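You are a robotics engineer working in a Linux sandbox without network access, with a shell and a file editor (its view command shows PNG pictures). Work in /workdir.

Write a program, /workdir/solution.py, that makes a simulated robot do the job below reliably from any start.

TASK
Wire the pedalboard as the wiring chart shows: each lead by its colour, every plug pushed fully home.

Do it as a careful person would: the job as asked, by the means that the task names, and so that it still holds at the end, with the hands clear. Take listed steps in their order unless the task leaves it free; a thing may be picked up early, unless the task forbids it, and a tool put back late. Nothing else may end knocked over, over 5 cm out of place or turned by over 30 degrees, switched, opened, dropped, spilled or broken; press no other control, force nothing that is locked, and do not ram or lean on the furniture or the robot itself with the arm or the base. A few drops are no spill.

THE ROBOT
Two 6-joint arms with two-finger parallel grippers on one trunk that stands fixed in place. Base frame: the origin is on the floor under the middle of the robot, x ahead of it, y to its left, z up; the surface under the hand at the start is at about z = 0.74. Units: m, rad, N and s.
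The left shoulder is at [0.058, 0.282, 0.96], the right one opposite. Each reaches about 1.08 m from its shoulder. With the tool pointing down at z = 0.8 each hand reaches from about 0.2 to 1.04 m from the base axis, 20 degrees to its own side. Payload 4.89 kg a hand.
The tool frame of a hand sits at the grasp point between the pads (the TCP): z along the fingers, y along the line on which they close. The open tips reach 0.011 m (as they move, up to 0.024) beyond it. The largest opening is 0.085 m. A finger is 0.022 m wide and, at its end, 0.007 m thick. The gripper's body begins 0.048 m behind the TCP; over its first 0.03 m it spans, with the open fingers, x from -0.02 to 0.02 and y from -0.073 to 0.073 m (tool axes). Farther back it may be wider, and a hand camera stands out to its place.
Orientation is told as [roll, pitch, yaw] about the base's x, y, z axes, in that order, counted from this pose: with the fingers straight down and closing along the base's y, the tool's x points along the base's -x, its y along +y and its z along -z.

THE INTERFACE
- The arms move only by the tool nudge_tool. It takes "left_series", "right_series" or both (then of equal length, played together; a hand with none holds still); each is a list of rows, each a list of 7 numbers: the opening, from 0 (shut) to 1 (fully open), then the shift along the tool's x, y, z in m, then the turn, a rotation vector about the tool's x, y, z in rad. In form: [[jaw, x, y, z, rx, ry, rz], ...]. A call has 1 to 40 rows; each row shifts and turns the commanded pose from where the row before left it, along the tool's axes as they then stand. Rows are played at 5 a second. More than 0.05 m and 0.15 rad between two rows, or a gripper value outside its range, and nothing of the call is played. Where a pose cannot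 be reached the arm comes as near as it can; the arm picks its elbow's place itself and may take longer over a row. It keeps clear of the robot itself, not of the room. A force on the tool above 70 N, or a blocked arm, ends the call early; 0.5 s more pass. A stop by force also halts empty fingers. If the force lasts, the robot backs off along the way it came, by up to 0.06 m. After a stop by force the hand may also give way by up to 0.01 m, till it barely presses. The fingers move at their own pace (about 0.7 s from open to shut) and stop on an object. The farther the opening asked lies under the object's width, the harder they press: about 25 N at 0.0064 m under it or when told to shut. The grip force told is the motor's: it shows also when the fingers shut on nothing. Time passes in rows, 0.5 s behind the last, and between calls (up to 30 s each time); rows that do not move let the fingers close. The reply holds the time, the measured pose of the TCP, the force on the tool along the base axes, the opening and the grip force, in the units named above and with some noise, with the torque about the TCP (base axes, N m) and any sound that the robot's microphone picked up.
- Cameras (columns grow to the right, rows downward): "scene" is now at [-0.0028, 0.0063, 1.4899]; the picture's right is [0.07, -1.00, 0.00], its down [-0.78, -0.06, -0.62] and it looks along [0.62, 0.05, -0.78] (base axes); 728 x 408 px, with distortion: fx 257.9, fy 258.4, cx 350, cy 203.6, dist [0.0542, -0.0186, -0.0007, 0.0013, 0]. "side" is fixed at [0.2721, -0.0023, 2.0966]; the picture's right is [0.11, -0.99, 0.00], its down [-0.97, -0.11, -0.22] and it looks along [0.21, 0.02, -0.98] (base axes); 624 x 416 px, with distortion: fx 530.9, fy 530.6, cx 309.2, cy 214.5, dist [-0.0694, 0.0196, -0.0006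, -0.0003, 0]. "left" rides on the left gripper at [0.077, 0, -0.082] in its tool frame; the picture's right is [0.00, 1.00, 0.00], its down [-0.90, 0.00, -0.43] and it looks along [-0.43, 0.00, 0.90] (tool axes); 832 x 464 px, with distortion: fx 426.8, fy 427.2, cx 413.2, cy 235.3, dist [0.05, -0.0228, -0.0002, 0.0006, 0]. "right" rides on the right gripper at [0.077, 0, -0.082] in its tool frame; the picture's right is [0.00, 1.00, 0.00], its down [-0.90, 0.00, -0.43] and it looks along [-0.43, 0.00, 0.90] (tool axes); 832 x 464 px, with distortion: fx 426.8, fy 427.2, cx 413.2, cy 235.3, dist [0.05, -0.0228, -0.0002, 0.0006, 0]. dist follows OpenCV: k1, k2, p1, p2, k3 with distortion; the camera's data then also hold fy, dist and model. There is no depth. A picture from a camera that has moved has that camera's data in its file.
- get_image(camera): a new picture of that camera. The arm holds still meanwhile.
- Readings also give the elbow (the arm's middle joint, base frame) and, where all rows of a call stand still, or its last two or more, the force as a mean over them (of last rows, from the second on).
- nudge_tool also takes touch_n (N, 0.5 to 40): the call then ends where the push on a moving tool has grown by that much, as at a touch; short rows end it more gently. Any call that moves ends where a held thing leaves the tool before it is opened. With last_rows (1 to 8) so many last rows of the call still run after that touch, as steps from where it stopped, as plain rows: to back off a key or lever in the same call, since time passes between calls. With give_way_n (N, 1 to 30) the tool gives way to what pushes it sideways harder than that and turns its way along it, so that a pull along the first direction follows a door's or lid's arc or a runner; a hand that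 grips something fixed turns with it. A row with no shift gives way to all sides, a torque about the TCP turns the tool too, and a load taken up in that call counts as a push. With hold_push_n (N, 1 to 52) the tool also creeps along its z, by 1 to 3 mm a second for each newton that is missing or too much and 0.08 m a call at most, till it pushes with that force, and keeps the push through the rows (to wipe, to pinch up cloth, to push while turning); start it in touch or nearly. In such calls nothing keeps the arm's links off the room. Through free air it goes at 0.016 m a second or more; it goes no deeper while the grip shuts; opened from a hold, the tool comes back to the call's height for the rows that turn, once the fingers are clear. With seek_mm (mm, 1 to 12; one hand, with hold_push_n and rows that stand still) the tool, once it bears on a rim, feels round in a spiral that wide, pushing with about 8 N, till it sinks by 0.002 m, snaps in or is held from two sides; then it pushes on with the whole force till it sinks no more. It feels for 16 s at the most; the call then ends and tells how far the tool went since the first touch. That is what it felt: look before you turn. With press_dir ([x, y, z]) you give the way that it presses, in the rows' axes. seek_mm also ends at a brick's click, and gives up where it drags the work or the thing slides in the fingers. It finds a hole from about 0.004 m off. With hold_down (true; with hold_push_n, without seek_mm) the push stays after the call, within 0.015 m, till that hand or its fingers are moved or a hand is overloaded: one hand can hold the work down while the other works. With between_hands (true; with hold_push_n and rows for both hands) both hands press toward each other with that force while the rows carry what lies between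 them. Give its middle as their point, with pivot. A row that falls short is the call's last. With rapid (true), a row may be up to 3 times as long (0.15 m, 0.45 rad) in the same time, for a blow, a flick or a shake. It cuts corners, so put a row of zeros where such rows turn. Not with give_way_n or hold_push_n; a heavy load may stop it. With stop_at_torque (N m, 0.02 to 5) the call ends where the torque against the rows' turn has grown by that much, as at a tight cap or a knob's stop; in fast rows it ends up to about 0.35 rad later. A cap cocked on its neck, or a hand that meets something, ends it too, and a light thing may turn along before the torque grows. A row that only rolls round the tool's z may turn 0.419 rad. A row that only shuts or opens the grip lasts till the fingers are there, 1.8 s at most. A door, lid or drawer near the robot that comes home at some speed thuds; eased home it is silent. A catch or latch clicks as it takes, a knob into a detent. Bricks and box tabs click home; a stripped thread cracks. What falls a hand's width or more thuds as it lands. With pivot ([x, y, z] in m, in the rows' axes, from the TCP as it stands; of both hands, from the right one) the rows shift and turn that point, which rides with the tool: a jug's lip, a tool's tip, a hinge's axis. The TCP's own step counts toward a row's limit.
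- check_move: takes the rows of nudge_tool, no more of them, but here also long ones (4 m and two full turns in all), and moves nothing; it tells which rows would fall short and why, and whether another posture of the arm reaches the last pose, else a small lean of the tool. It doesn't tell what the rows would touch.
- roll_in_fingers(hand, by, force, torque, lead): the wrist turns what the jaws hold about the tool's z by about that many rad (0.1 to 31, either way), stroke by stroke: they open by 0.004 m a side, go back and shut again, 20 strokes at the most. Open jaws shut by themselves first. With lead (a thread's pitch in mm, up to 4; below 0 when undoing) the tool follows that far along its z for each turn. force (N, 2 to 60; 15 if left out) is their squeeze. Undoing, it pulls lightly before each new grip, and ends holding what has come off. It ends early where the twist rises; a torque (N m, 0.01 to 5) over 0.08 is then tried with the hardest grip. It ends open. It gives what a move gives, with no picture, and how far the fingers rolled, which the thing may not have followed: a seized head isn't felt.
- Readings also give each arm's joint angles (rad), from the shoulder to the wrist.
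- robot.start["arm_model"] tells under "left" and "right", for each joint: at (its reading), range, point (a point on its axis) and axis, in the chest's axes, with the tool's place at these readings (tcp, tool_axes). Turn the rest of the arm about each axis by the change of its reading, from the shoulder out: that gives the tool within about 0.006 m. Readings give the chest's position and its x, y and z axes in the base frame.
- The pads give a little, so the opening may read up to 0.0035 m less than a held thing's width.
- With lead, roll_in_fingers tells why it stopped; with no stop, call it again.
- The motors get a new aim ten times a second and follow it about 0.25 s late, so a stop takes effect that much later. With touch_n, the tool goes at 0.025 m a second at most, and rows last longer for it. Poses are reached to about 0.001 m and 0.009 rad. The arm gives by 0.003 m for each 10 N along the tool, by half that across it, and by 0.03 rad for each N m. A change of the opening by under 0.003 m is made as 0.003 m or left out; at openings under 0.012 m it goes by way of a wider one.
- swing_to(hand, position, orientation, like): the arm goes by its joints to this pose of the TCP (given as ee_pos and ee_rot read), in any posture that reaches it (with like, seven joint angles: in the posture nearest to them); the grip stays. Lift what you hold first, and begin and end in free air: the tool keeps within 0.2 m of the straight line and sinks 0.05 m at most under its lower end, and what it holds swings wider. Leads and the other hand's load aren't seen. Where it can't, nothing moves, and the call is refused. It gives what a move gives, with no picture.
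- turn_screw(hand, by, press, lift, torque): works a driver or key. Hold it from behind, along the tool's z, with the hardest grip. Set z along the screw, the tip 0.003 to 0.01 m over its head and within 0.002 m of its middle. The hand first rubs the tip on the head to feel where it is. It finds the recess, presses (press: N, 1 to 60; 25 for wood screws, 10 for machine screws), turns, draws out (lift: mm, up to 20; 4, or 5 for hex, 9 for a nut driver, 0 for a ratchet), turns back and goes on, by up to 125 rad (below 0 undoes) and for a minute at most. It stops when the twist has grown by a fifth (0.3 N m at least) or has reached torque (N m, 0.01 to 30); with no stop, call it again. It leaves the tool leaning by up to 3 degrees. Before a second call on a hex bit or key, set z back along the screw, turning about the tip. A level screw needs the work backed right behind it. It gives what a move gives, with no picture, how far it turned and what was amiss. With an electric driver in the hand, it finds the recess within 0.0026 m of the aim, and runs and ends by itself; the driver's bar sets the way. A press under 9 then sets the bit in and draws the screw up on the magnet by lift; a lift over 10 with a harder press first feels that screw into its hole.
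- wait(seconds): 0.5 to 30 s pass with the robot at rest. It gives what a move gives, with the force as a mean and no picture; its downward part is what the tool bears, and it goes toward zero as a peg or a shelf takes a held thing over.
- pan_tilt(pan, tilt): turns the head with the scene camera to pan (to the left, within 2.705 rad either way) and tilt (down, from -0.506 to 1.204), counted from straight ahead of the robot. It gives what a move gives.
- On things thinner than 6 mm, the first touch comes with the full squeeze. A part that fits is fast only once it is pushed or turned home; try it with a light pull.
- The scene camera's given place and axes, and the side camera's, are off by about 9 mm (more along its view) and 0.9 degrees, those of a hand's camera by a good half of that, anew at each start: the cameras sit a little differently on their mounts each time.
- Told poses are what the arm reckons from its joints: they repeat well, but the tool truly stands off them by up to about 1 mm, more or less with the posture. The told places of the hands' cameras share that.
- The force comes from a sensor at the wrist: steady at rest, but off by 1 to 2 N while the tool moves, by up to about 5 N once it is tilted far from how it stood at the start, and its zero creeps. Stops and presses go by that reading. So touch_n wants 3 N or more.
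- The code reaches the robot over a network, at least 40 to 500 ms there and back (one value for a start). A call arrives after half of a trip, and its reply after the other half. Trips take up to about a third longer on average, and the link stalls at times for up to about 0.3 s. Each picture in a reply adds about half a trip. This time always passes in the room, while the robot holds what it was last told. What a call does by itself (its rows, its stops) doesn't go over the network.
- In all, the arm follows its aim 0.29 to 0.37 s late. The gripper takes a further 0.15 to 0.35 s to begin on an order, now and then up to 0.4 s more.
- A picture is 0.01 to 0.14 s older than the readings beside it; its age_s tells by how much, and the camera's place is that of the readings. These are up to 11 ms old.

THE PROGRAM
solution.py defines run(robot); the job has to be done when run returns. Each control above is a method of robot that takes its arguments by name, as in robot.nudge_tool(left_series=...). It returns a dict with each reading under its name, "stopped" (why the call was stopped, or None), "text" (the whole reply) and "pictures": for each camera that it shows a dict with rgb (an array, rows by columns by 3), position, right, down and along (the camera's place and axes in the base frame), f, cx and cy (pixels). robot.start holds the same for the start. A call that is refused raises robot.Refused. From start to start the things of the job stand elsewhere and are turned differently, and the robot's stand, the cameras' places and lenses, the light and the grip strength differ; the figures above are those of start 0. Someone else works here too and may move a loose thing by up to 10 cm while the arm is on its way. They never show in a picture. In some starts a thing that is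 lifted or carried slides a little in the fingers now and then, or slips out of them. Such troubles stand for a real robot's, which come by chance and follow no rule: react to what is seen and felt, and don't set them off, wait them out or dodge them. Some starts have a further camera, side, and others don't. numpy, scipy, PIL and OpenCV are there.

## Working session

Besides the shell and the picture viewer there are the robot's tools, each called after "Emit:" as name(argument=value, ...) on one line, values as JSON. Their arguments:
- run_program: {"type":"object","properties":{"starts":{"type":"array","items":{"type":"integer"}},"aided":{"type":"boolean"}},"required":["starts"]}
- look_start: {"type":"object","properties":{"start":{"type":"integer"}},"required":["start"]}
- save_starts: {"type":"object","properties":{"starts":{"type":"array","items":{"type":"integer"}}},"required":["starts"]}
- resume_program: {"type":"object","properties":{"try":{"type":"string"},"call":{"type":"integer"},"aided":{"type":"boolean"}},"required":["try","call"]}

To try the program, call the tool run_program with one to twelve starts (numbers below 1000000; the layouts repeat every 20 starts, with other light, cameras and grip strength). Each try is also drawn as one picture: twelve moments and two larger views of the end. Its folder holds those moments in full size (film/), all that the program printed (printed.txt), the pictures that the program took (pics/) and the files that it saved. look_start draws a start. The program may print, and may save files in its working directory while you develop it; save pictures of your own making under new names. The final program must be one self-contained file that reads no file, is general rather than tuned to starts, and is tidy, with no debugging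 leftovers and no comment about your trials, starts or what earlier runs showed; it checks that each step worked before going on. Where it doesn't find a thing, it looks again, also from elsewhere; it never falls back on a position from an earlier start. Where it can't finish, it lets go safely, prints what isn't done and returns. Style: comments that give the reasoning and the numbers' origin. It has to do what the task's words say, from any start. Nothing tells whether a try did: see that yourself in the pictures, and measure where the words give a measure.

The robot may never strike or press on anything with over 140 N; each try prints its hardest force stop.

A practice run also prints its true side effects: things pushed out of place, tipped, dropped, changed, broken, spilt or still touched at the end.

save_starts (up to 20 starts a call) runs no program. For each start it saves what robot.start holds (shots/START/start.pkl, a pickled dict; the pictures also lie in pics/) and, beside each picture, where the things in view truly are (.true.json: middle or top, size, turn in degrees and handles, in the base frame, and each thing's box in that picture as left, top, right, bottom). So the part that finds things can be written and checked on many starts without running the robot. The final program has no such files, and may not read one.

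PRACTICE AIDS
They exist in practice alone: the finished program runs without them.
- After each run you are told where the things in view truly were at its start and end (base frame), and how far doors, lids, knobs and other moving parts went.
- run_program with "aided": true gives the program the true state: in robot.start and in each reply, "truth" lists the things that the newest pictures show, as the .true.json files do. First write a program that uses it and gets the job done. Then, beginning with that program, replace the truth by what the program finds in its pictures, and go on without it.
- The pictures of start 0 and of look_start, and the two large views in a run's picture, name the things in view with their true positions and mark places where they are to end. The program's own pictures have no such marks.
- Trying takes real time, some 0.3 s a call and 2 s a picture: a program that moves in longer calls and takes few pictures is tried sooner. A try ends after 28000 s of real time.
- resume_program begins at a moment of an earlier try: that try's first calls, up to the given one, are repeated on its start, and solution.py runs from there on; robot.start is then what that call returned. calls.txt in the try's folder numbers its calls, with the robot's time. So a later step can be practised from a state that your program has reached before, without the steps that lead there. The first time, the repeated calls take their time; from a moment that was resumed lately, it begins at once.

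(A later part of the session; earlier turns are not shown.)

```bash
cd /workdir; ls runs/002_start0 runs/002_start0/pics | head -70; head -30 runs/002_start0/printed.txt | cut -c1-400; cat runs/002_start0/calls.txt | head; python3 -c "
import pickle,cv2,numpy as np
from scipy.spatial.transform import Rotation as Ro
np.set_printoptions(precision=4,suppress=True,linewidth=200)
L=pickle.load(open('runs/002_start0/log.pkl','rb'))
ims=[q['pictures'][h]['rgb'][::-1,::-1,::-1] for h,q,r in L if h=='right']
cv2.imwrite('v/a.png',np.vstack([np.hstack(ims[i:i+2]) for i in range(0,8,2)]))
cv2.imwrite('v/b.png',np.vstack([np.hstack(ims[i:i+2]) for i in range(8,14,2)]))
for h,q,r in L:
  if h!='right': continue
  p=q['pictures'][h]
  R=Ro.from_euler('xyz',r[h+'_ee_rot']).as_matrix()@np.diag([-1,1,-1.])
  print(R.T@(p['position']-r[h+'_ee_pos']), R.T@p['along'], R.T@p['right'], p['position'],p['along'])
print(L[0][1]['taken'])
"
```

```text
runs/002_start0:
calls.txt
film
film.png
log.pkl
pics
printed.txt
solution.py

runs/002_start0/pics:
000_left.json
000_left.png
000_right.json
000_right.png
000_scene.json
000_scene.png
000_side.json
000_side.png
003_right.json
003_right.png
006_right.json
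006_right.png
008_right.json
008_right.png
010_right.json
010_right.png
013_right.json
013_right.png
015_right.json
015_right.png
017_right.json
017_right.png
020_right.json
020_right.png
022_right.json
022_right.png
024_right.json
024_right.png
027_right.json
027_right.png
031_right.json
031_right.png
034_right.json
034_right.png
038_right.json
038_right.png
039_scene.json
039_scene.png
040_side.json
040_side.png
/workdir/runs/002_start0 ['.link', 'solution.py', 'printed.txt', 'pics'] ['Refused', 'start']
go [0.55, 0.42, 1.05] [0.5502, 0.4201, 1.0498] [-0.004, -0.002, 0.0] None [] 1.6 0.6355624198913574
time: 1.6
left_ee_pos: [0.5502, 0.4201, 1.0498]
left_ee_rot: [-0.004, -0.002, 0.0]
left_wrist_force: [0.6, 0.6, -0.6]
left_torque: [-0.08, 0.08, 0.0]
left_grip_width: 0.0852
left_finger_force: 0.1
left_joint angles: [-0.279, -0.023, 0.0, 1.833, 1.812, 1.567, -0.279]
left_elbow: [0.053, 0.4108, 1.385]
right_ee_pos: [0.5348, -0.1678, 1.0696]
right_ee_rot: [0.002, 0.0, 0.0]
right_wrist_force: [-0.1, -0.1, -0.1]
right_torque: [0.01, -0.01, 0.0]
right_grip_width: 0.0852
right_finger_force: 0.1
right_joint angles: [0.236, 0.084, 0.0, 1.672, 1.754, 1.569, 0.236]
right_elbow: [0.093, -0.4049, 1.3841]
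left joints allow a turn about the tool's z of: [2.793, -3.316]
chest position: [-0.0001, 0.0001, 0.9601]
chest axes: [[1.0, 0.0001, 0.0001], [-0.0001, 1.0, 0.0], [-0.0001, 0.0, 1.0]]
head pan, tilt: [0.075, 0.901]
go [0.62, -0.13, 0.88] [0.6191, -0.1299, 0.88] [-0.004, -0.445, 0.0] None [] 3.7 0.8302741050720215
pic 1.1405601501464844 ['stopped', 'text', 'taken', 'truth', 'pictures']
go [0.64, -0.15, 0.83] [0.6404, -0.15, 0.8303] [0.005, -0.604, -0.004] None [] 5.4 0.5916035175323486
pic 1.3348584175109863 ['stopped', 'text', 'taken', 'truth', 'pictures']
go [0.64, -0.05, 0.83] [0.6401, -0.0502, 0.83] [0.0, -0.598, 0.002] None [] 7.3 0.6544642448425293
pic 0.9576680660247803 ['stopped', 'text', 'taken', 'truth', 'pictures']
go [0.64, 0.06, 0.83] [0.6395, 0.0599, 0.8288] [-0.003, -0.599, 0.002] None [] 9.2 0.6155083179473877
1 1.6 s nudge_tool
2 3.7 s nudge_tool
3 4.0 s get_image
4 5.4 s nudge_tool
5 5.6 s get_image
6 7.3 s nudge_tool
7 7.5 s get_image
8 9.2 s nudge_tool
9 9.4 s get_image
10 11.0 s nudge_tool
[ 0.077  -0.     -0.0825] [-0.4325 -0.001   0.9017] [-0.0003  1.      0.001 ] [ 0.5141 -0.1296  0.9213] [ 0.7785 -0.0046 -0.6277]
[ 0.0772 -0.0005 -0.0824] [-0.4328  0.0002  0.9015] [0.0012 1.     0.0004] [ 0.5301 -0.1505  0.8543] [ 0.8682  0.0012 -0.4962]
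[ 0.0767 -0.0003 -0.0824] [-0.431   0.0001  0.9023] [0.0013 1.     0.0005] [ 0.5303 -0.0507  0.8549] [ 0.8642  0.0018 -0.5031]
[ 0.0767 -0.0005 -0.0825] [-0.4309  0.0014  0.9024] [ 0.0011  1.     -0.0011] [0.5296 0.0594 0.8537] [ 0.8647  0.0004 -0.5023]
[ 0.0771 -0.0006 -0.0825] [-0.4311  0.0013  0.9023] [ 0.0006  1.     -0.0011] [0.5303 0.1593 0.8559] [ 0.8648  0.0003 -0.5021]
[ 0.0764  0.0003 -0.0824] [-0.4298 -0.0052  0.9029] [-0.0007  1.      0.0054] [0.4697 0.0203 0.8832] [ 0.8676  0.0004 -0.4973]
[ 0.0767  0.     -0.083 ] [-0.4287 -0.0016  0.9035] [-0.0001  1.      0.0017] [ 0.4832 -0.1528  0.8863] [ 0.7585  0.4105 -0.5062]
[ 0.0764 -0.0004 -0.0826] [-0.4291 -0.0023  0.9033] [-0.0002  0.9999  0.0023] [0.4792 0.1423 0.884 ] [ 0.7963 -0.3383 -0.5015]
[ 0.0772 -0.0003 -0.0822] [-0.4307 -0.0013  0.9025] [0.0004 1.     0.0016] [ 0.5748 -0.0007  1.024 ] [ 0.5195  0.0004 -0.8545]
[ 0.0773 -0.0004 -0.0821] [-0.4319  0.0003  0.902 ] [0.0008 1.     0.    ] [0.5077 0.0898 0.8656] [ 0.5985 -0.0048 -0.8012]
[ 0.077   0.0001 -0.0826] [-0.4303 -0.0003  0.9027] [-0.0003  0.9999  0.0002] [ 0.5296 -0.1131  0.8649] [ 0.5979  0.0876 -0.7968]
[ 0.0773  0.     -0.0825] [-0.432  -0.0011  0.9019] [0.0009 1.     0.0017] [ 0.5289 -0.1127  0.8647] [ 0.5985  0.0823 -0.7969]
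[ 0.0777 -0.0002 -0.0823] [-0.4314  0.0002  0.9022] [0.0011 1.     0.0003] [ 0.5293 -0.112   0.8665] [ 0.5923  0.0764 -0.8021]
[ 0.0775 -0.0001 -0.0826] [-0.4306 -0.0004  0.9026] [0.001  1.     0.0009] [ 0.5278 -0.1136  0.8649] [ 0.5979  0.089  -0.7966]
```

View /workdir/v/a.png

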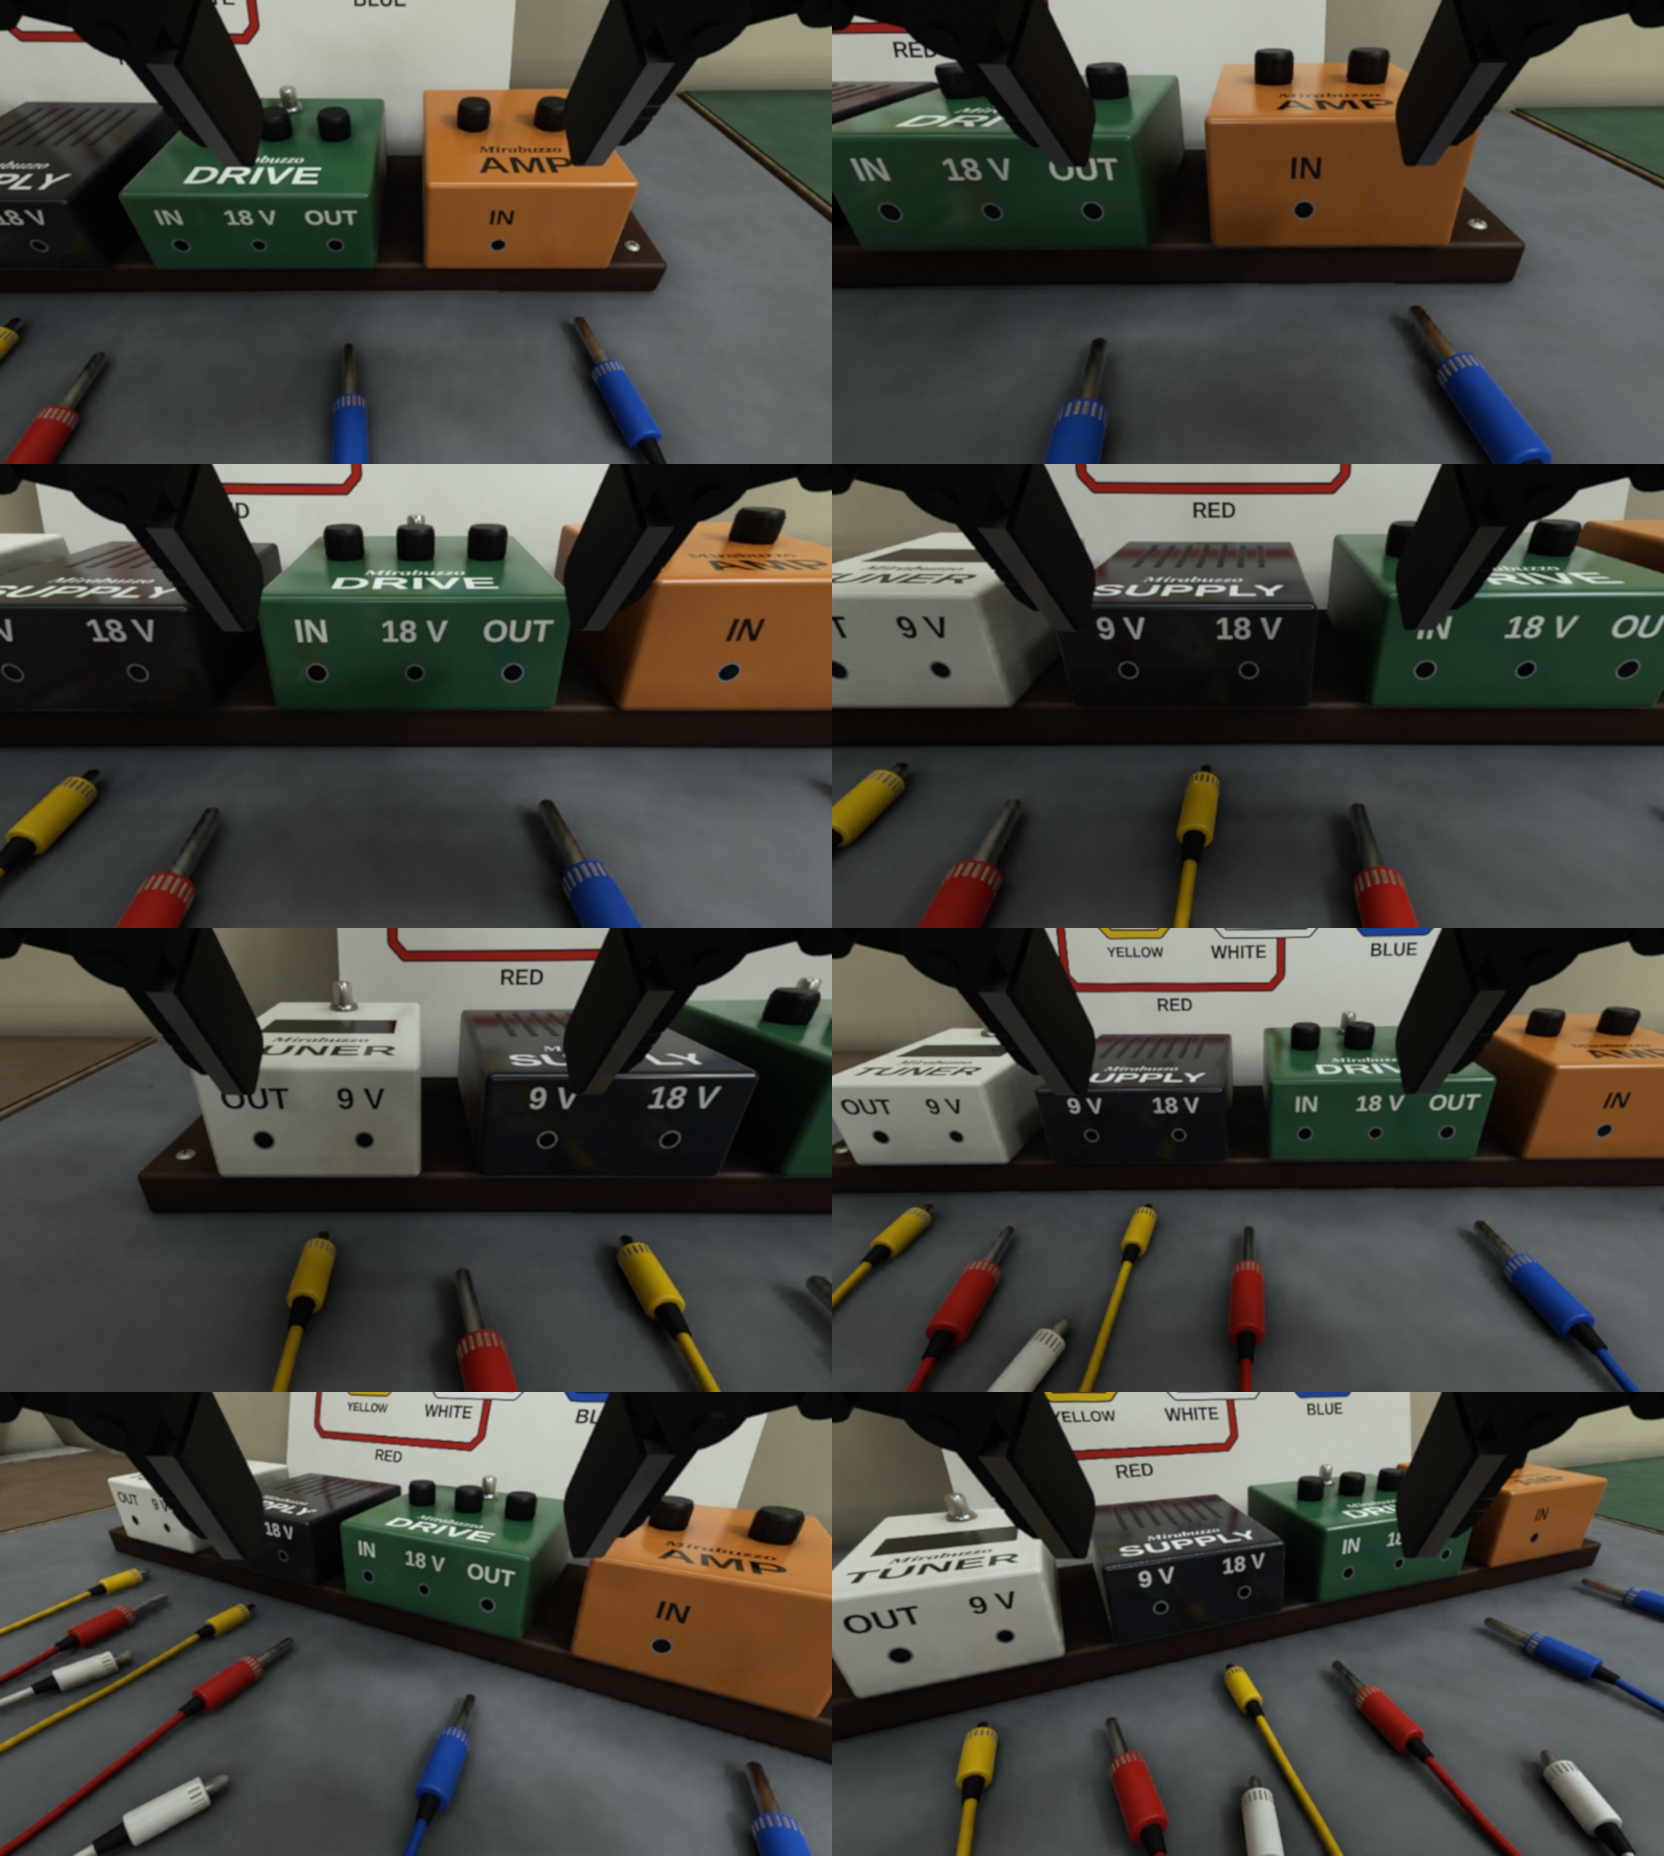

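View /workdir/v/b.png

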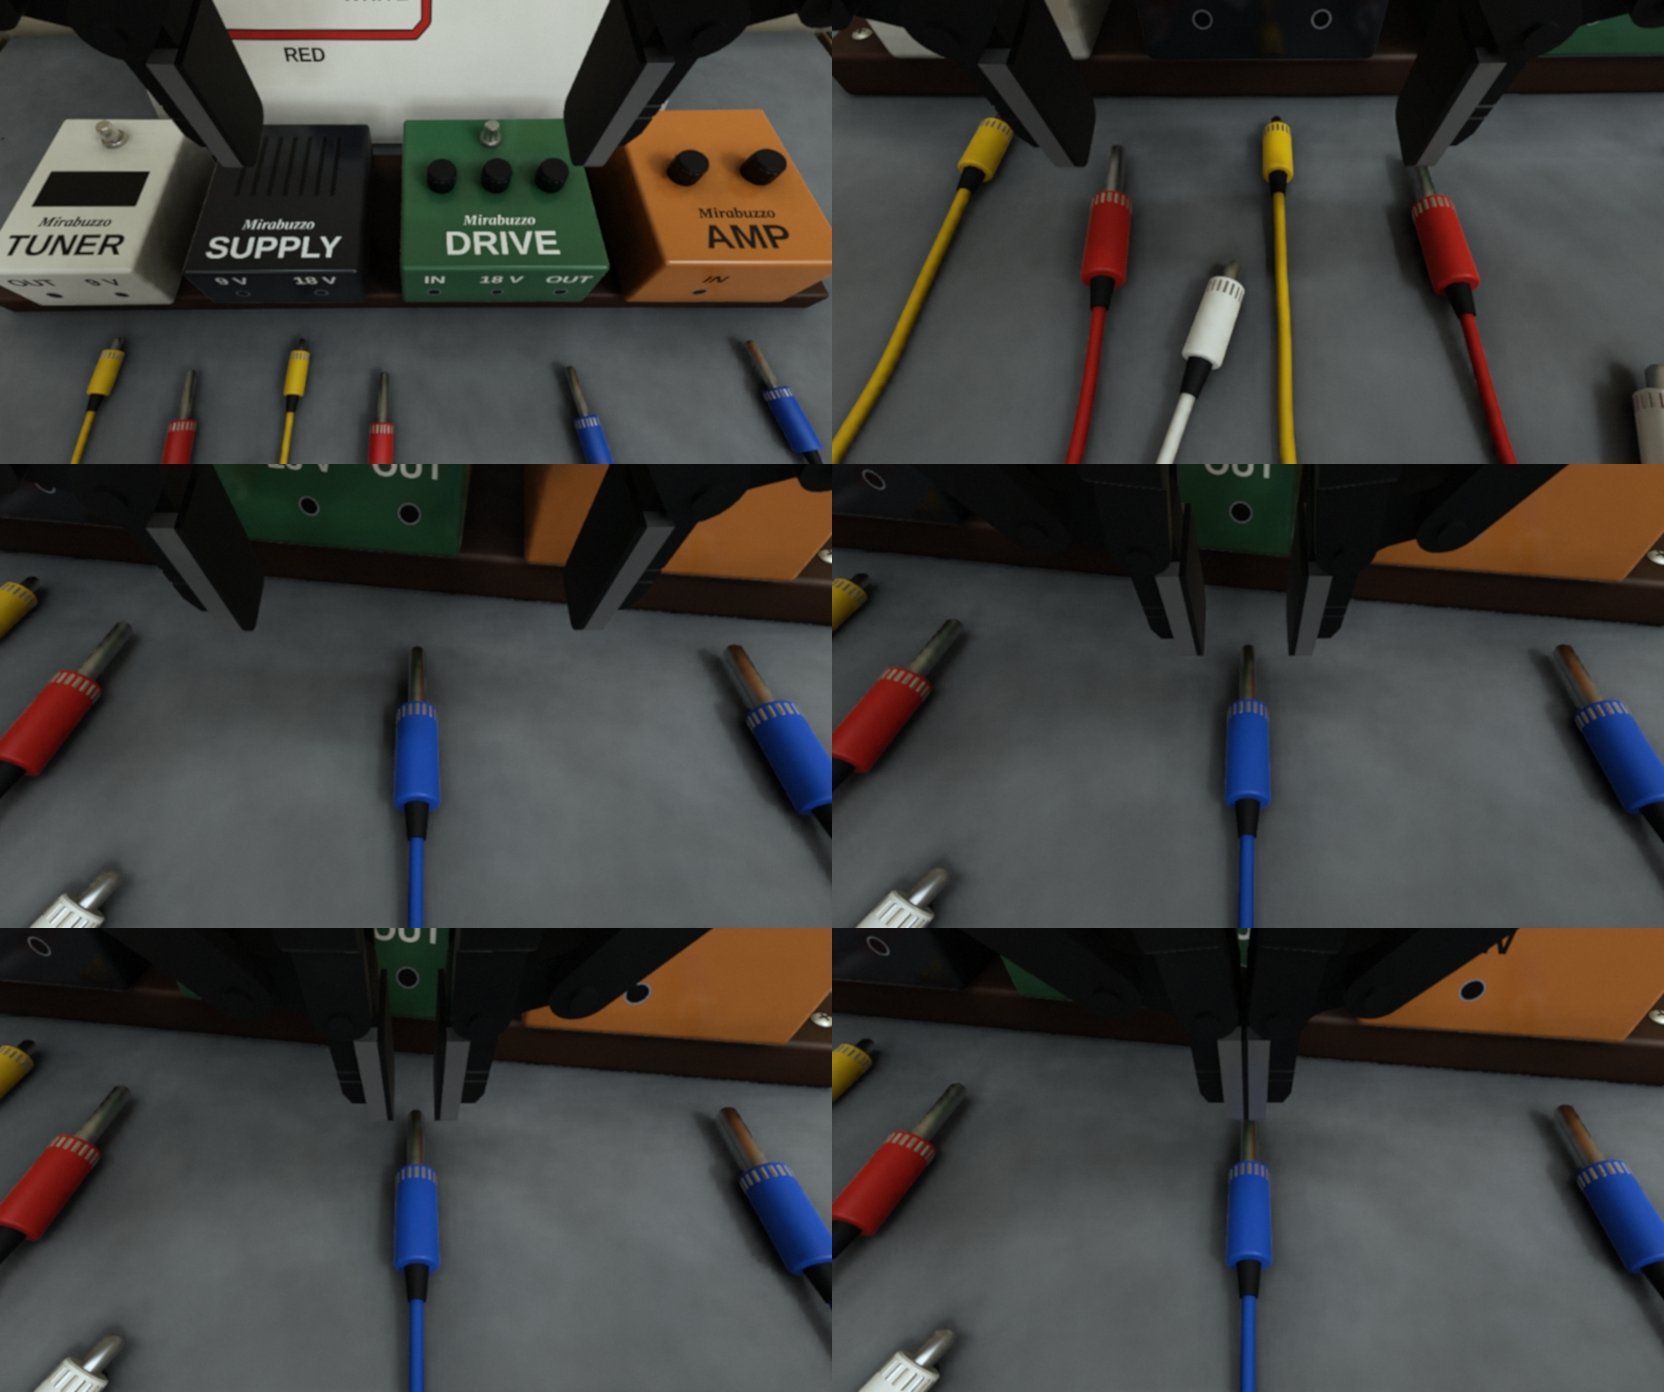

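```bash
cd /workdir; mkdir -p dev; cat > dev/geo0.py <<'EOF'
import pickle,cv2,numpy as np
from scipy.spatial.transform import Rotation as Ro
from scipy.optimize import least_squares
np.set_printoptions(precision=4,suppress=True,linewidth=200)
L=pickle.load(open('runs/002_start0/log.pkl','rb'))
# clicks in flipped montage (image idx, socket idx, u, v)
C={0:{3:(39,245),4:(181,245),5:(259,245),6:(335,245),7:(498,245)},
1:{4:(58,212),5:(160,211),6:(260,211),7:(472,210)},
2:{2:(12,209),3:(137,209),4:(316,209),5:(415,209),6:(512,209),7:(729,208)},
3:{1:(108,205),2:(296,206),3:(417,206),4:(594,206),5:(694,205),6:(796,205)},
4:{0:(263,212),1:(364,212),2:(547,212),3:(669,211)},
5:{0:(48,209),1:(124,208),2:(260,207),3:(347,207),4:(472,205),5:(543,204),6:(615,204),7:(772,203)},
6:{0:(135,128),1:(166,136),3:(283,164),4:(368,184),5:(424,197),6:(487,212),7:(661,253)},
7:{0:(68,263),1:(173,244),2:(328,215),3:(412,200),4:(516,181),5:(567,171),6:(613,162),7:(702,145)},
8:{0:(55,295),1:(122,294),2:(243,293),3:(321,292),4:(434,292),5:(497,291),6:(559,291),7:(699,291)},
9:{2:(370,19),3:(489,19)},
10:{5:(309,42),6:(409,49)}}
def cam(p):
    return np.array(p['position']),np.stack([p['right'],p['down'],p['along']],1)
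def proj(p,X,c,R):
    q=(np.atleast_2d(X)-c)@R
    x,y=q[:,0]/q[:,2],q[:,1]/q[:,2]; k1,k2,p1,p2,k3=p['dist']; r2=x*x+y*y; g=1+k1*r2+k2*r2*r2+k3*r2**3
    return np.stack([p['f']*(x*g+2*p1*x*y+p2*(r2+2*x*x))+p['cx'],p['fy']*(y*g+p1*(r2+2*y*y)+2*p2*x*y)+p['cy']],1)
obs=[(i,k,np.array([831-u,463-v],float)) for i in C for k,(u,v) in C[i].items()]
P=[q['pictures']['right'] for h,q,r in L if h=='right']; RR=[r for h,q,r in L if h=='right']
def getcam(i,x,mode):
    c,R=cam(P[i])
    if mode=='ee':
        Rt=Ro.from_euler('xyz',RR[i]['right_ee_rot']).as_matrix()@np.diag([-1,1,-1.])
        c=np.array(RR[i]['right_ee_pos'])+Rt@[0.077,0,-0.0825]; a=np.radians(25.5)
        R=Rt@np.array([[0,1,0],[-np.cos(a),0,-np.sin(a)],[-np.sin(a),0,np.cos(a)]]).T
    return c+R@x[:3],R@Ro.from_rotvec(x[3:6]).as_matrix()
def res(x,mode):
    return np.concatenate([proj(P[i],x[6+3*k:9+3*k],*getcam(i,x,mode))[0]-uv for i,k,uv in obs])
x0=np.r_[np.zeros(6),np.array([[0.71,0.2-0.05*k,0.775] for k in range(8)]).ravel()]
s=least_squares(res,x0,args=('cam',))
print(s.x[:6],np.sqrt(np.mean(s.fun**2))); print(s.x[6:].reshape(-1,3))
# refine with ring matching
def ring(rad,res_=0.0001):
    n=int(0.006/res_); yy,xx=np.mgrid[-n:n+1,-n:n+1]*res_; r=np.hypot(xx,yy)
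    return r
new=[];tiles=[]
for i,k,uv in obs:
    X=s.x[6+3*k:9+3*k]; g=np.arange(-80,81)*0.0001
    G=X+np.stack(np.broadcast_arrays(0,-g[None,:],-g[:,None]),-1)
    m=proj(P[i],G.reshape(-1,3),*getcam(i,s.x,'cam')).reshape(161,161,2).astype(np.float32)
    im=cv2.remap(P[i]['rgb'],m[...,0],m[...,1],cv2.INTER_CUBIC); tiles.append(im)
    gr=im.astype(np.float32).mean(2); r=ring(0)
    best=None
    rad=0.0033 if k in(0,4,6,7) else 0.0029
    A=np.stack([np.ones(r.size),np.clip((r.ravel()-rad)/0.0006+.5,0,1),np.exp(-.5*((r.ravel()-rad-0.0004)/0.0004)**2)],1); w=(r.ravel()<rad+0.0018)
    Q,_=np.linalg.qr(A*w[:,None])
    sc=sum(cv2.matchTemplate(gr,Q[:,j].reshape(r.shape).astype(np.float32),cv2.TM_CCORR)**2 for j in(1,2))
    a,b=np.unravel_index(sc.argmax(),sc.shape)
    new.append((i,k,m[a+60,b+60].astype(float)))
obs=new
for mode in('cam','ee'):
    s=least_squares(res,x0,args=(mode,))
    print(mode,s.x[:6],np.sqrt(np.mean(s.fun**2))); print(s.x[6:].reshape(-1,3))
    f=s.fun.reshape(-1,2)
    for i in C: print(i,np.mean([f[j] for j,o in enumerate(obs) if o[0]==i],0),np.std([f[j] for j,o in enumerate(obs) if o[0]==i],0))
while len(tiles)%10: tiles.append(tiles[0]*0)
cv2.imwrite('v/a.png',np.vstack([np.hstack(tiles[j:j+10]) for j in range(0,len(tiles),10)])[:,:,::-1])
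s=least_squares(res,x0,args=('cam',))
def rect(i,o,a,b,nu,nv,st):
    G=o+np.arange(nu)[None,:,None]*st*np.array(a)+np.arange(nv)[:,None,None]*st*np.array(b)
    m=proj(P[i],G.reshape(-1,3),*getcam(i,s.x,'cam')).reshape(nv,nu,2).astype(np.float32)
    return cv2.remap(P[i]['rgb'],m[...,0],m[...,1],cv2.INTER_CUBIC)[:,:,::-1]
xs=s.x[6::3].mean()
cv2.imwrite('v/b.png',np.vstack([rect(5,np.array([xs,0.25,0.83]),[0,-1,0],[0,0,-1],1500,300,1/3000),rect(8,np.array([0.85,0.25,0.81]),[0,-1,0],[-1,0,0],1500,500,1/3000),rect(9,np.array([0.70,0.25,0.747]),[0,-1,0],[-1,0,0],1500,500,1/5000)]))
EOF
python3 dev/geo0.py
```

```text
[-0.001   0.0049 -0.0022  0.0004  0.002   0.0027] 0.3607018274612481
[[ 0.6817  0.2201  0.7808]
 [ 0.6817  0.1801  0.7809]
 [ 0.6819  0.1072  0.7809]
 [ 0.6819  0.0593  0.7809]
 [ 0.6816 -0.0107  0.781 ]
 [ 0.6818 -0.0497  0.781 ]
 [ 0.6819 -0.0885  0.781 ]
 [ 0.6818 -0.1726  0.7811]]
cam [-0.0012  0.0055 -0.0026  0.0004  0.0018  0.0025] 0.19665626413825926
[[ 0.6818  0.2199  0.7816]
 [ 0.6819  0.1799  0.7816]
 [ 0.682   0.107   0.7816]
 [ 0.6819  0.0591  0.7817]
 [ 0.6818 -0.0108  0.7818]
 [ 0.6819 -0.0498  0.7817]
 [ 0.6819 -0.0887  0.7818]
 [ 0.6819 -0.1727  0.7819]]
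0 [-0.1779  0.1045] [0.1187 0.0508]
1 [-0.2169 -0.2551] [0.0661 0.113 ]
2 [ 0.241  -0.0146] [0.1482 0.0884]
3 [-0.2184  0.0586] [0.1717 0.1157]
4 [-0.0566  0.0911] [0.0613 0.052 ]
5 [-0.0014 -0.0849] [0.0885 0.0914]
6 [ 0.0257 -0.0601] [0.1781 0.0796]
7 [0.0364 0.1438] [0.0535 0.1242]
8 [0.2603 0.0289] [0.1234 0.1186]
9 [-0.1018 -0.555 ] [0.0365 0.003 ]
10 [0.05  0.453] [0.0985 0.0121]
ee [-0.0002  0.0053 -0.0019  0.001  -0.0027  0.0026] 0.4728101579630572
[[ 0.6824  0.2205  0.781 ]
 [ 0.6827  0.1807  0.7807]
 [ 0.6828  0.1077  0.7807]
 [ 0.6825  0.0595  0.7809]
 [ 0.6823 -0.0104  0.7809]
 [ 0.6821 -0.0494  0.7809]
 [ 0.6819 -0.0883  0.7811]
 [ 0.6818 -0.1721  0.7812]]
0 [0.3564 0.604 ] [0.1347 0.1494]
1 [-0.3821 -0.69  ] [0.2923 0.1484]
2 [ 0.2832 -0.0668] [0.2798 0.0946]
3 [0.189  0.3405] [0.426  0.2385]
4 [ 0.178 -0.044] [0.2409 0.14  ]
5 [-1.0923  0.1086] [0.3529 0.187 ]
6 [ 0.1339 -0.2717] [0.221  0.1032]
7 [-0.1215 -0.0446] [0.1788 0.128 ]
8 [0.3775 0.0154] [0.3189 0.2427]
9 [-0.0411 -0.7797] [0.007  0.1543]
10 [0.4526 0.6305] [0.0895 0.1002]
```

View /workdir/v/b.png

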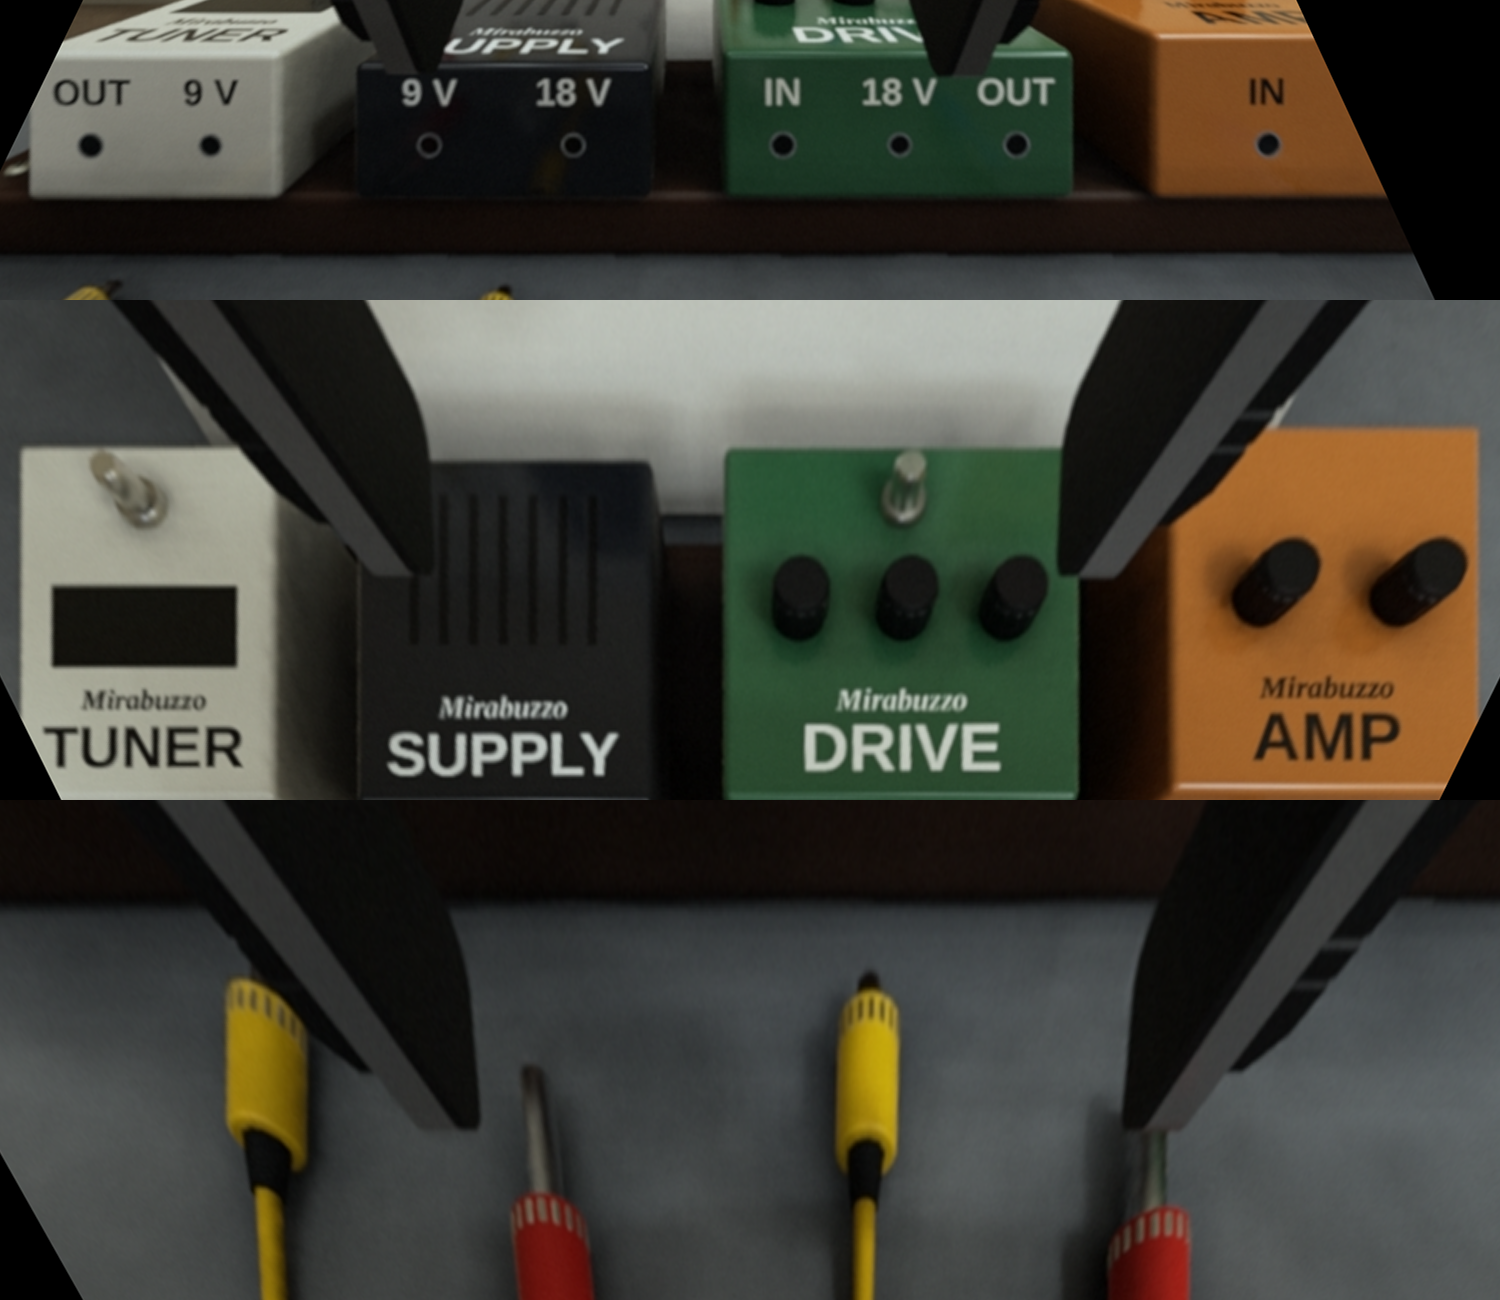

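```bash
cd /workdir; cat > dev/lib0.py <<'EOF'
import numpy as np, pickle, os, time
from scipy.spatial.transform import Rotation as Ro
np.set_printoptions(precision=4,suppress=True,linewidth=200)
DOWN=np.diag([-1.,1,-1])
def pose(r,h): return np.array(r[h+'_ee_pos']), Ro.from_euler('xyz',r[h+'_ee_rot']).as_matrix()@DOWN
def ori(yaw,pitch,roll=0): return Ro.from_euler('xyz',[roll,-pitch,yaw]).as_matrix()@DOWN
def rows(p0,R0,p1,R1,jaw,step=0.04,astep=0.12):
    rv=Ro.from_matrix(R0.T@R1).as_rotvec()
    n=int(max(1,np.ceil(np.linalg.norm(p1-p0)/step),np.ceil(np.linalg.norm(rv)/astep)))
    out=[]
    for i in range(n):
        Ri=R0@Ro.from_rotvec(rv*i/n).as_matrix()
        out.append([jaw,*(Ri.T@(p1-p0)/n),*(rv/n)])
    return [[float(x) for x in r] for r in out]
class B:
    def __init__(s,robot): s.robot=robot; s.r=robot.start; s.log=[]; s.jaw={'left':1,'right':1}
    def show(s,h,tag):
        r=s.r
        extra=[l for l in r['text'].split('\n') if not l.startswith(('left_','right_','chest','head','time','left joints','right joints'))]
        print(tag,'t',r['time'],r[h+'_ee_pos'],r[h+'_ee_rot'],'F',r[h+'_wrist_force'],'T',r[h+'_torque'],'w',r[h+'_grip_width'],r[h+'_finger_force'],r['stopped'],extra)
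    def nudge(s,h,rw,tag='',**kw):
        s.r=s.robot.nudge_tool(**{h+'_series':[[float(x) for x in r] for r in rw]},**kw); s.show(h,tag)
    def go(s,h,p,R,jaw=None,step=0.04,**kw):
        if jaw is not None: s.jaw[h]=jaw
        s.nudge(h,rows(*pose(s.r,h),np.array(p),R,s.jaw[h],step),'go %s'%np.array(p),**kw)
    def by(s,h,d,jaw=None,step=0.04,**kw):
        p,R=pose(s.r,h); s.go(h,p+d,R,jaw,step,**kw)
    def wait(s,h,t=0.5):
        s.r=s.robot.wait(seconds=t); s.show(h,'wait')
    def pic(s,h,tag=''):
        q=s.robot.get_image(camera=h); s.log.append((h,q,s.r,tag)); p=q['pictures'][h]
        print('  pic',len(s.log)-1,tag,p['position'],p['along'],[(t['name'],t['centre'],t.get('yaw'),t.get('tilt')) for t in q.get('truth',[]) if tag and tag in t['name']])
        pickle.dump(s.log,open('log.pkl','wb'))
EOF
cat > solution.py <<'EOF'
import sys; sys.path.insert(0,'/workdir/dev')
from lib0 import *
def run(robot):
    b=B(robot); h='right'
    b.go(h,[0.62,-0.1,0.85],ori(0,0.2),0.4)
    for i in range(2): b.wait(h)
    for i in range(3): b.nudge(h,[[0.4,0,0,0,0,0,0]],'zero')
    b.wait(h)
    for i in range(4): b.nudge(h,[[0.4,0,0.0005,0,0,0,0]],'y+.5')
    for i in range(3): b.nudge(h,[[0.4,0,0.01,0,0,0,0]],'y+10')
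    for i in range(3): b.nudge(h,[[0.4,0,-0.01,0,0,0,0]]+[[0.4,0,0,0,0,0,0]]*3,'y-10 settle')
    # touch the table
    b.go(h,[0.55,-0.16,0.78],ori(0,0.2),0.14)
    b.by(h,[0,0,-0.03],step=0.002,touch_n=4); b.wait(h)
    b.by(h,[0,0,0.02],jaw=0.35)
    b.by(h,[0,0,-0.03],step=0.002,touch_n=4); b.wait(h)
    b.by(h,[0,0,0.04])
    b.go('left',[0.60,0.06,0.86],ori(-1.57,0.7))
    yaw=np.radians(8); a=np.array([np.cos(yaw),np.sin(yaw),0]); R=ori(yaw,0.2)
    G=np.array([0.610,-0.102,0.747])-0.011*a
    tcp=G-R[:,2]*0.0195
    b.go(h,tcp+[0,0,0.03],R,0.35); b.pic(h,'blue plug')
    b.go(h,tcp,R,step=0.005,touch_n=5); b.pic(h,'blue plug'); b.pic('left','blue plug')
    b.nudge(h,[[0,0,0,0,0,0,0]],'shut'); b.jaw[h]=0; b.wait(h); b.pic(h,'blue plug')
    b.by(h,[0,0,0.04],step=0.01); b.pic(h,'blue plug'); b.pic('left','blue plug')
    R=ori(0,0.2); S=np.array([0.6819,-0.0887,0.7818])
    b.go(h,S-[0.048+0.008,0,0]-R[:,2]*0.0195,R,step=0.01); b.pic(h,'blue plug'); b.pic('left','blue plug')
    b.by(h,[0.045,0,0],step=0.002,touch_n=5); b.wait(h); b.pic(h,'blue plug'); b.pic('left','blue plug')
    d=R.T@[1,0,0]
    b.nudge(h,[[0,0,0,0,0,0,0]]*5,'seek',hold_push_n=25,seek_mm=4,press_dir=[float(x) for x in d]); print(b.r['text'])
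    b.wait(h); b.pic(h,'blue plug'); b.pic('left','blue plug')
    b.nudge(h,[[0.3,0,0,0,0,0,0]],'open'); b.jaw[h]=0.3; b.wait(h)
    b.by(h,[-0.01,0,0.05],step=0.01); b.pic(h,'blue plug'); b.pic('left','blue plug')
EOF
```

```text
(no output)
```

Emit:
run_program(starts=[0], aided=true)

```text
start 0: the program ran to its end; ended at 71 s after 52 calls; force stops 0; side effects: none; picture: runs/003_start0/film.png
truly, at the start (base frame, m): yellow lead middle [0.537, 0.137, 0.743]; yellow plug middle [0.645, 0.197, 0.746], turned -90.0 degrees; yellow plug middle [0.642, 0.077, 0.746], turned -91.0 degrees; red lead middle [0.49, 0.078, 0.744]; red plug middle [0.609, 0.139, 0.747], turned -84.0 degrees; red plug middle [0.606, 0.021, 0.747], turned -91.0 degrees; white lead middle [0.448, 0.072, 0.745]; white plug middle [0.567, 0.099, 0.746], turned -106.0 degrees; white plug middle [0.533, -0.02, 0.746], turned -111.0 degrees; blue lead middle [0.503, -0.178, 0.743]; blue plug middle [0.61, -0.102, 0.747], turned -82.0 degrees; blue plug middle [0.626, -0.221, 0.747], turned -82.0 degrees
truly, at the end (base frame, m): yellow lead middle [0.537, 0.137, 0.743]; yellow plug middle [0.645, 0.197, 0.746], turned -90.0 degrees; yellow plug middle [0.642, 0.077, 0.746], turned -91.0 degrees; red lead middle [0.49, 0.078, 0.744]; red plug middle [0.609, 0.139, 0.747], turned -84.0 degrees; red plug middle [0.606, 0.021, 0.747], turned -91.0 degrees; white lead middle [0.448, 0.072, 0.745]; white plug middle [0.567, 0.099, 0.746], turned -106.0 degrees; white plug middle [0.533, -0.02, 0.746], turned -111.0 degrees; blue lead middle [0.539, -0.142, 0.753]; blue plug middle [0.676, -0.089, 0.781], turned -90.0 degrees; blue plug middle [0.628,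 -0.223, 0.747], turned -92.0 degrees; wiring chart middle [0.907, 0.005, 0.885], turned -90.0 degrees
ht tool went since the first touch: [0.0142, 0.0005, 0.0003]', 'heard: snap', 'stopped in row 5 (right hand): it sank and bears again, or is held from two sides; the commanded pose is now the measured one']
time: 63.2
left_ee_pos: [0.5998, 0.0602, 0.8603]
left_ee_rot: [0.005, -0.702, -1.574]
left_wrist_force: [-0.2, 0.1, 0.6]
left_mean force: [-0.13, -0.01, 0.58]
left_torque: [0.03, 0.0, 0.01]
left_grip_width: 0.0852
left_finger_force: 0.0
left_joint angles: [0.126, 0.506, 0.0, 1.927, 2.545, 0.876, -1.405]
left_elbow: [0.2631, 0.3871, 1.3319]
right_ee_pos: [0.663, -0.0883, 0.8005]
right_ee_rot: [-0.012, -0.149, -0.005]
right_wrist_force: [-2.4, -0.4, -0.4]
right_mean force: [-10.51, -0.4, -0.1]
right_torque: [0.01, 0.02, 0.03]
right_grip_width: 0.0139
right_finger_force: 24.6
right_joint angles: [0.328, 0.661, 0.0, 1.667, 2.463, 1.63, 0.33]
right_elbow: [0.305, -0.3291, 1.2949]
right joints allow a turn about the tool's z of: [2.618, -3.316]
the right tool went since the first touch: [0.0142, 0.0005, 0.0003]
chest position: [0.0, 0.0001, 0.9601]
chest axes: [[1.0, 0.0, 0.0], [0.0, 1.0, 0.0], [0.0, 0.0, 1.0]]
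head pan, tilt: [0.075, 0.901]
heard: snap
stopped in row 5 (right hand): it sank and bears again, or is held from two sides; the commanded pose is now the measured one
wait t 64.4 [0.663, -0.0883, 0.8005] [-0.012, -0.149, -0.005] F [-0.2, 0.0, -0.7] T [-0.01, 0.02, 0.02] w 0.0139 24.7 None []
  pic 10 blue plug [ 0.5744 -0.0871  0.8705] [ 0.5597 -0.0146 -0.8286] [('blue plug', [0.676, -0.089, 0.781], -90.0, 90), ('blue plug', [0.628, -0.223, 0.747], -92.0, 90)]
  pic 11 blue plug [0.5999 0.1713 0.8724] [ 0.0019 -0.9119 -0.4104] [('blue plug', [0.676, -0.089, 0.781], -90.0, 90), ('blue plug', [0.628, -0.223, 0.747], -92.0, 90)]
open t 66.6 [0.663, -0.0883, 0.8005] [-0.012, -0.149, -0.005] F [-0.6, -0.3, 0.1] T [0.02, -0.08, 0.0] w 0.0257 0.1 None []
wait t 67.8 [0.663, -0.0883, 0.8005] [-0.012, -0.149, -0.005] F [-0.5, -0.5, 0.1] T [0.05, -0.07, 0.0] w 0.0257 0.0 None []
go [ 0.653  -0.0883  0.8505] t 69.9 [0.6531, -0.0883, 0.8499] [-0.012, -0.149, -0.005] F [0.0, 0.2, -0.4] T [0.0, -0.01, -0.03] w 0.0257 0.1 None []
  pic 12 blue plug [ 0.5646 -0.0869  0.9202] [ 0.5598 -0.0147 -0.8285] [('blue plug', [0.676, -0.089, 0.781], -90.0, 90), ('blue plug', [0.628, -0.223, 0.747], -92.0, 90)]
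  pic 13 blue plug [0.5999 0.1714 0.8724] [ 0.0019 -0.9119 -0.4105] [('blue plug', [0.676, -0.089, 0.781], -90.0, 90), ('blue plug', [0.628, -0.223, 0.747], -92.0, 90)]
```

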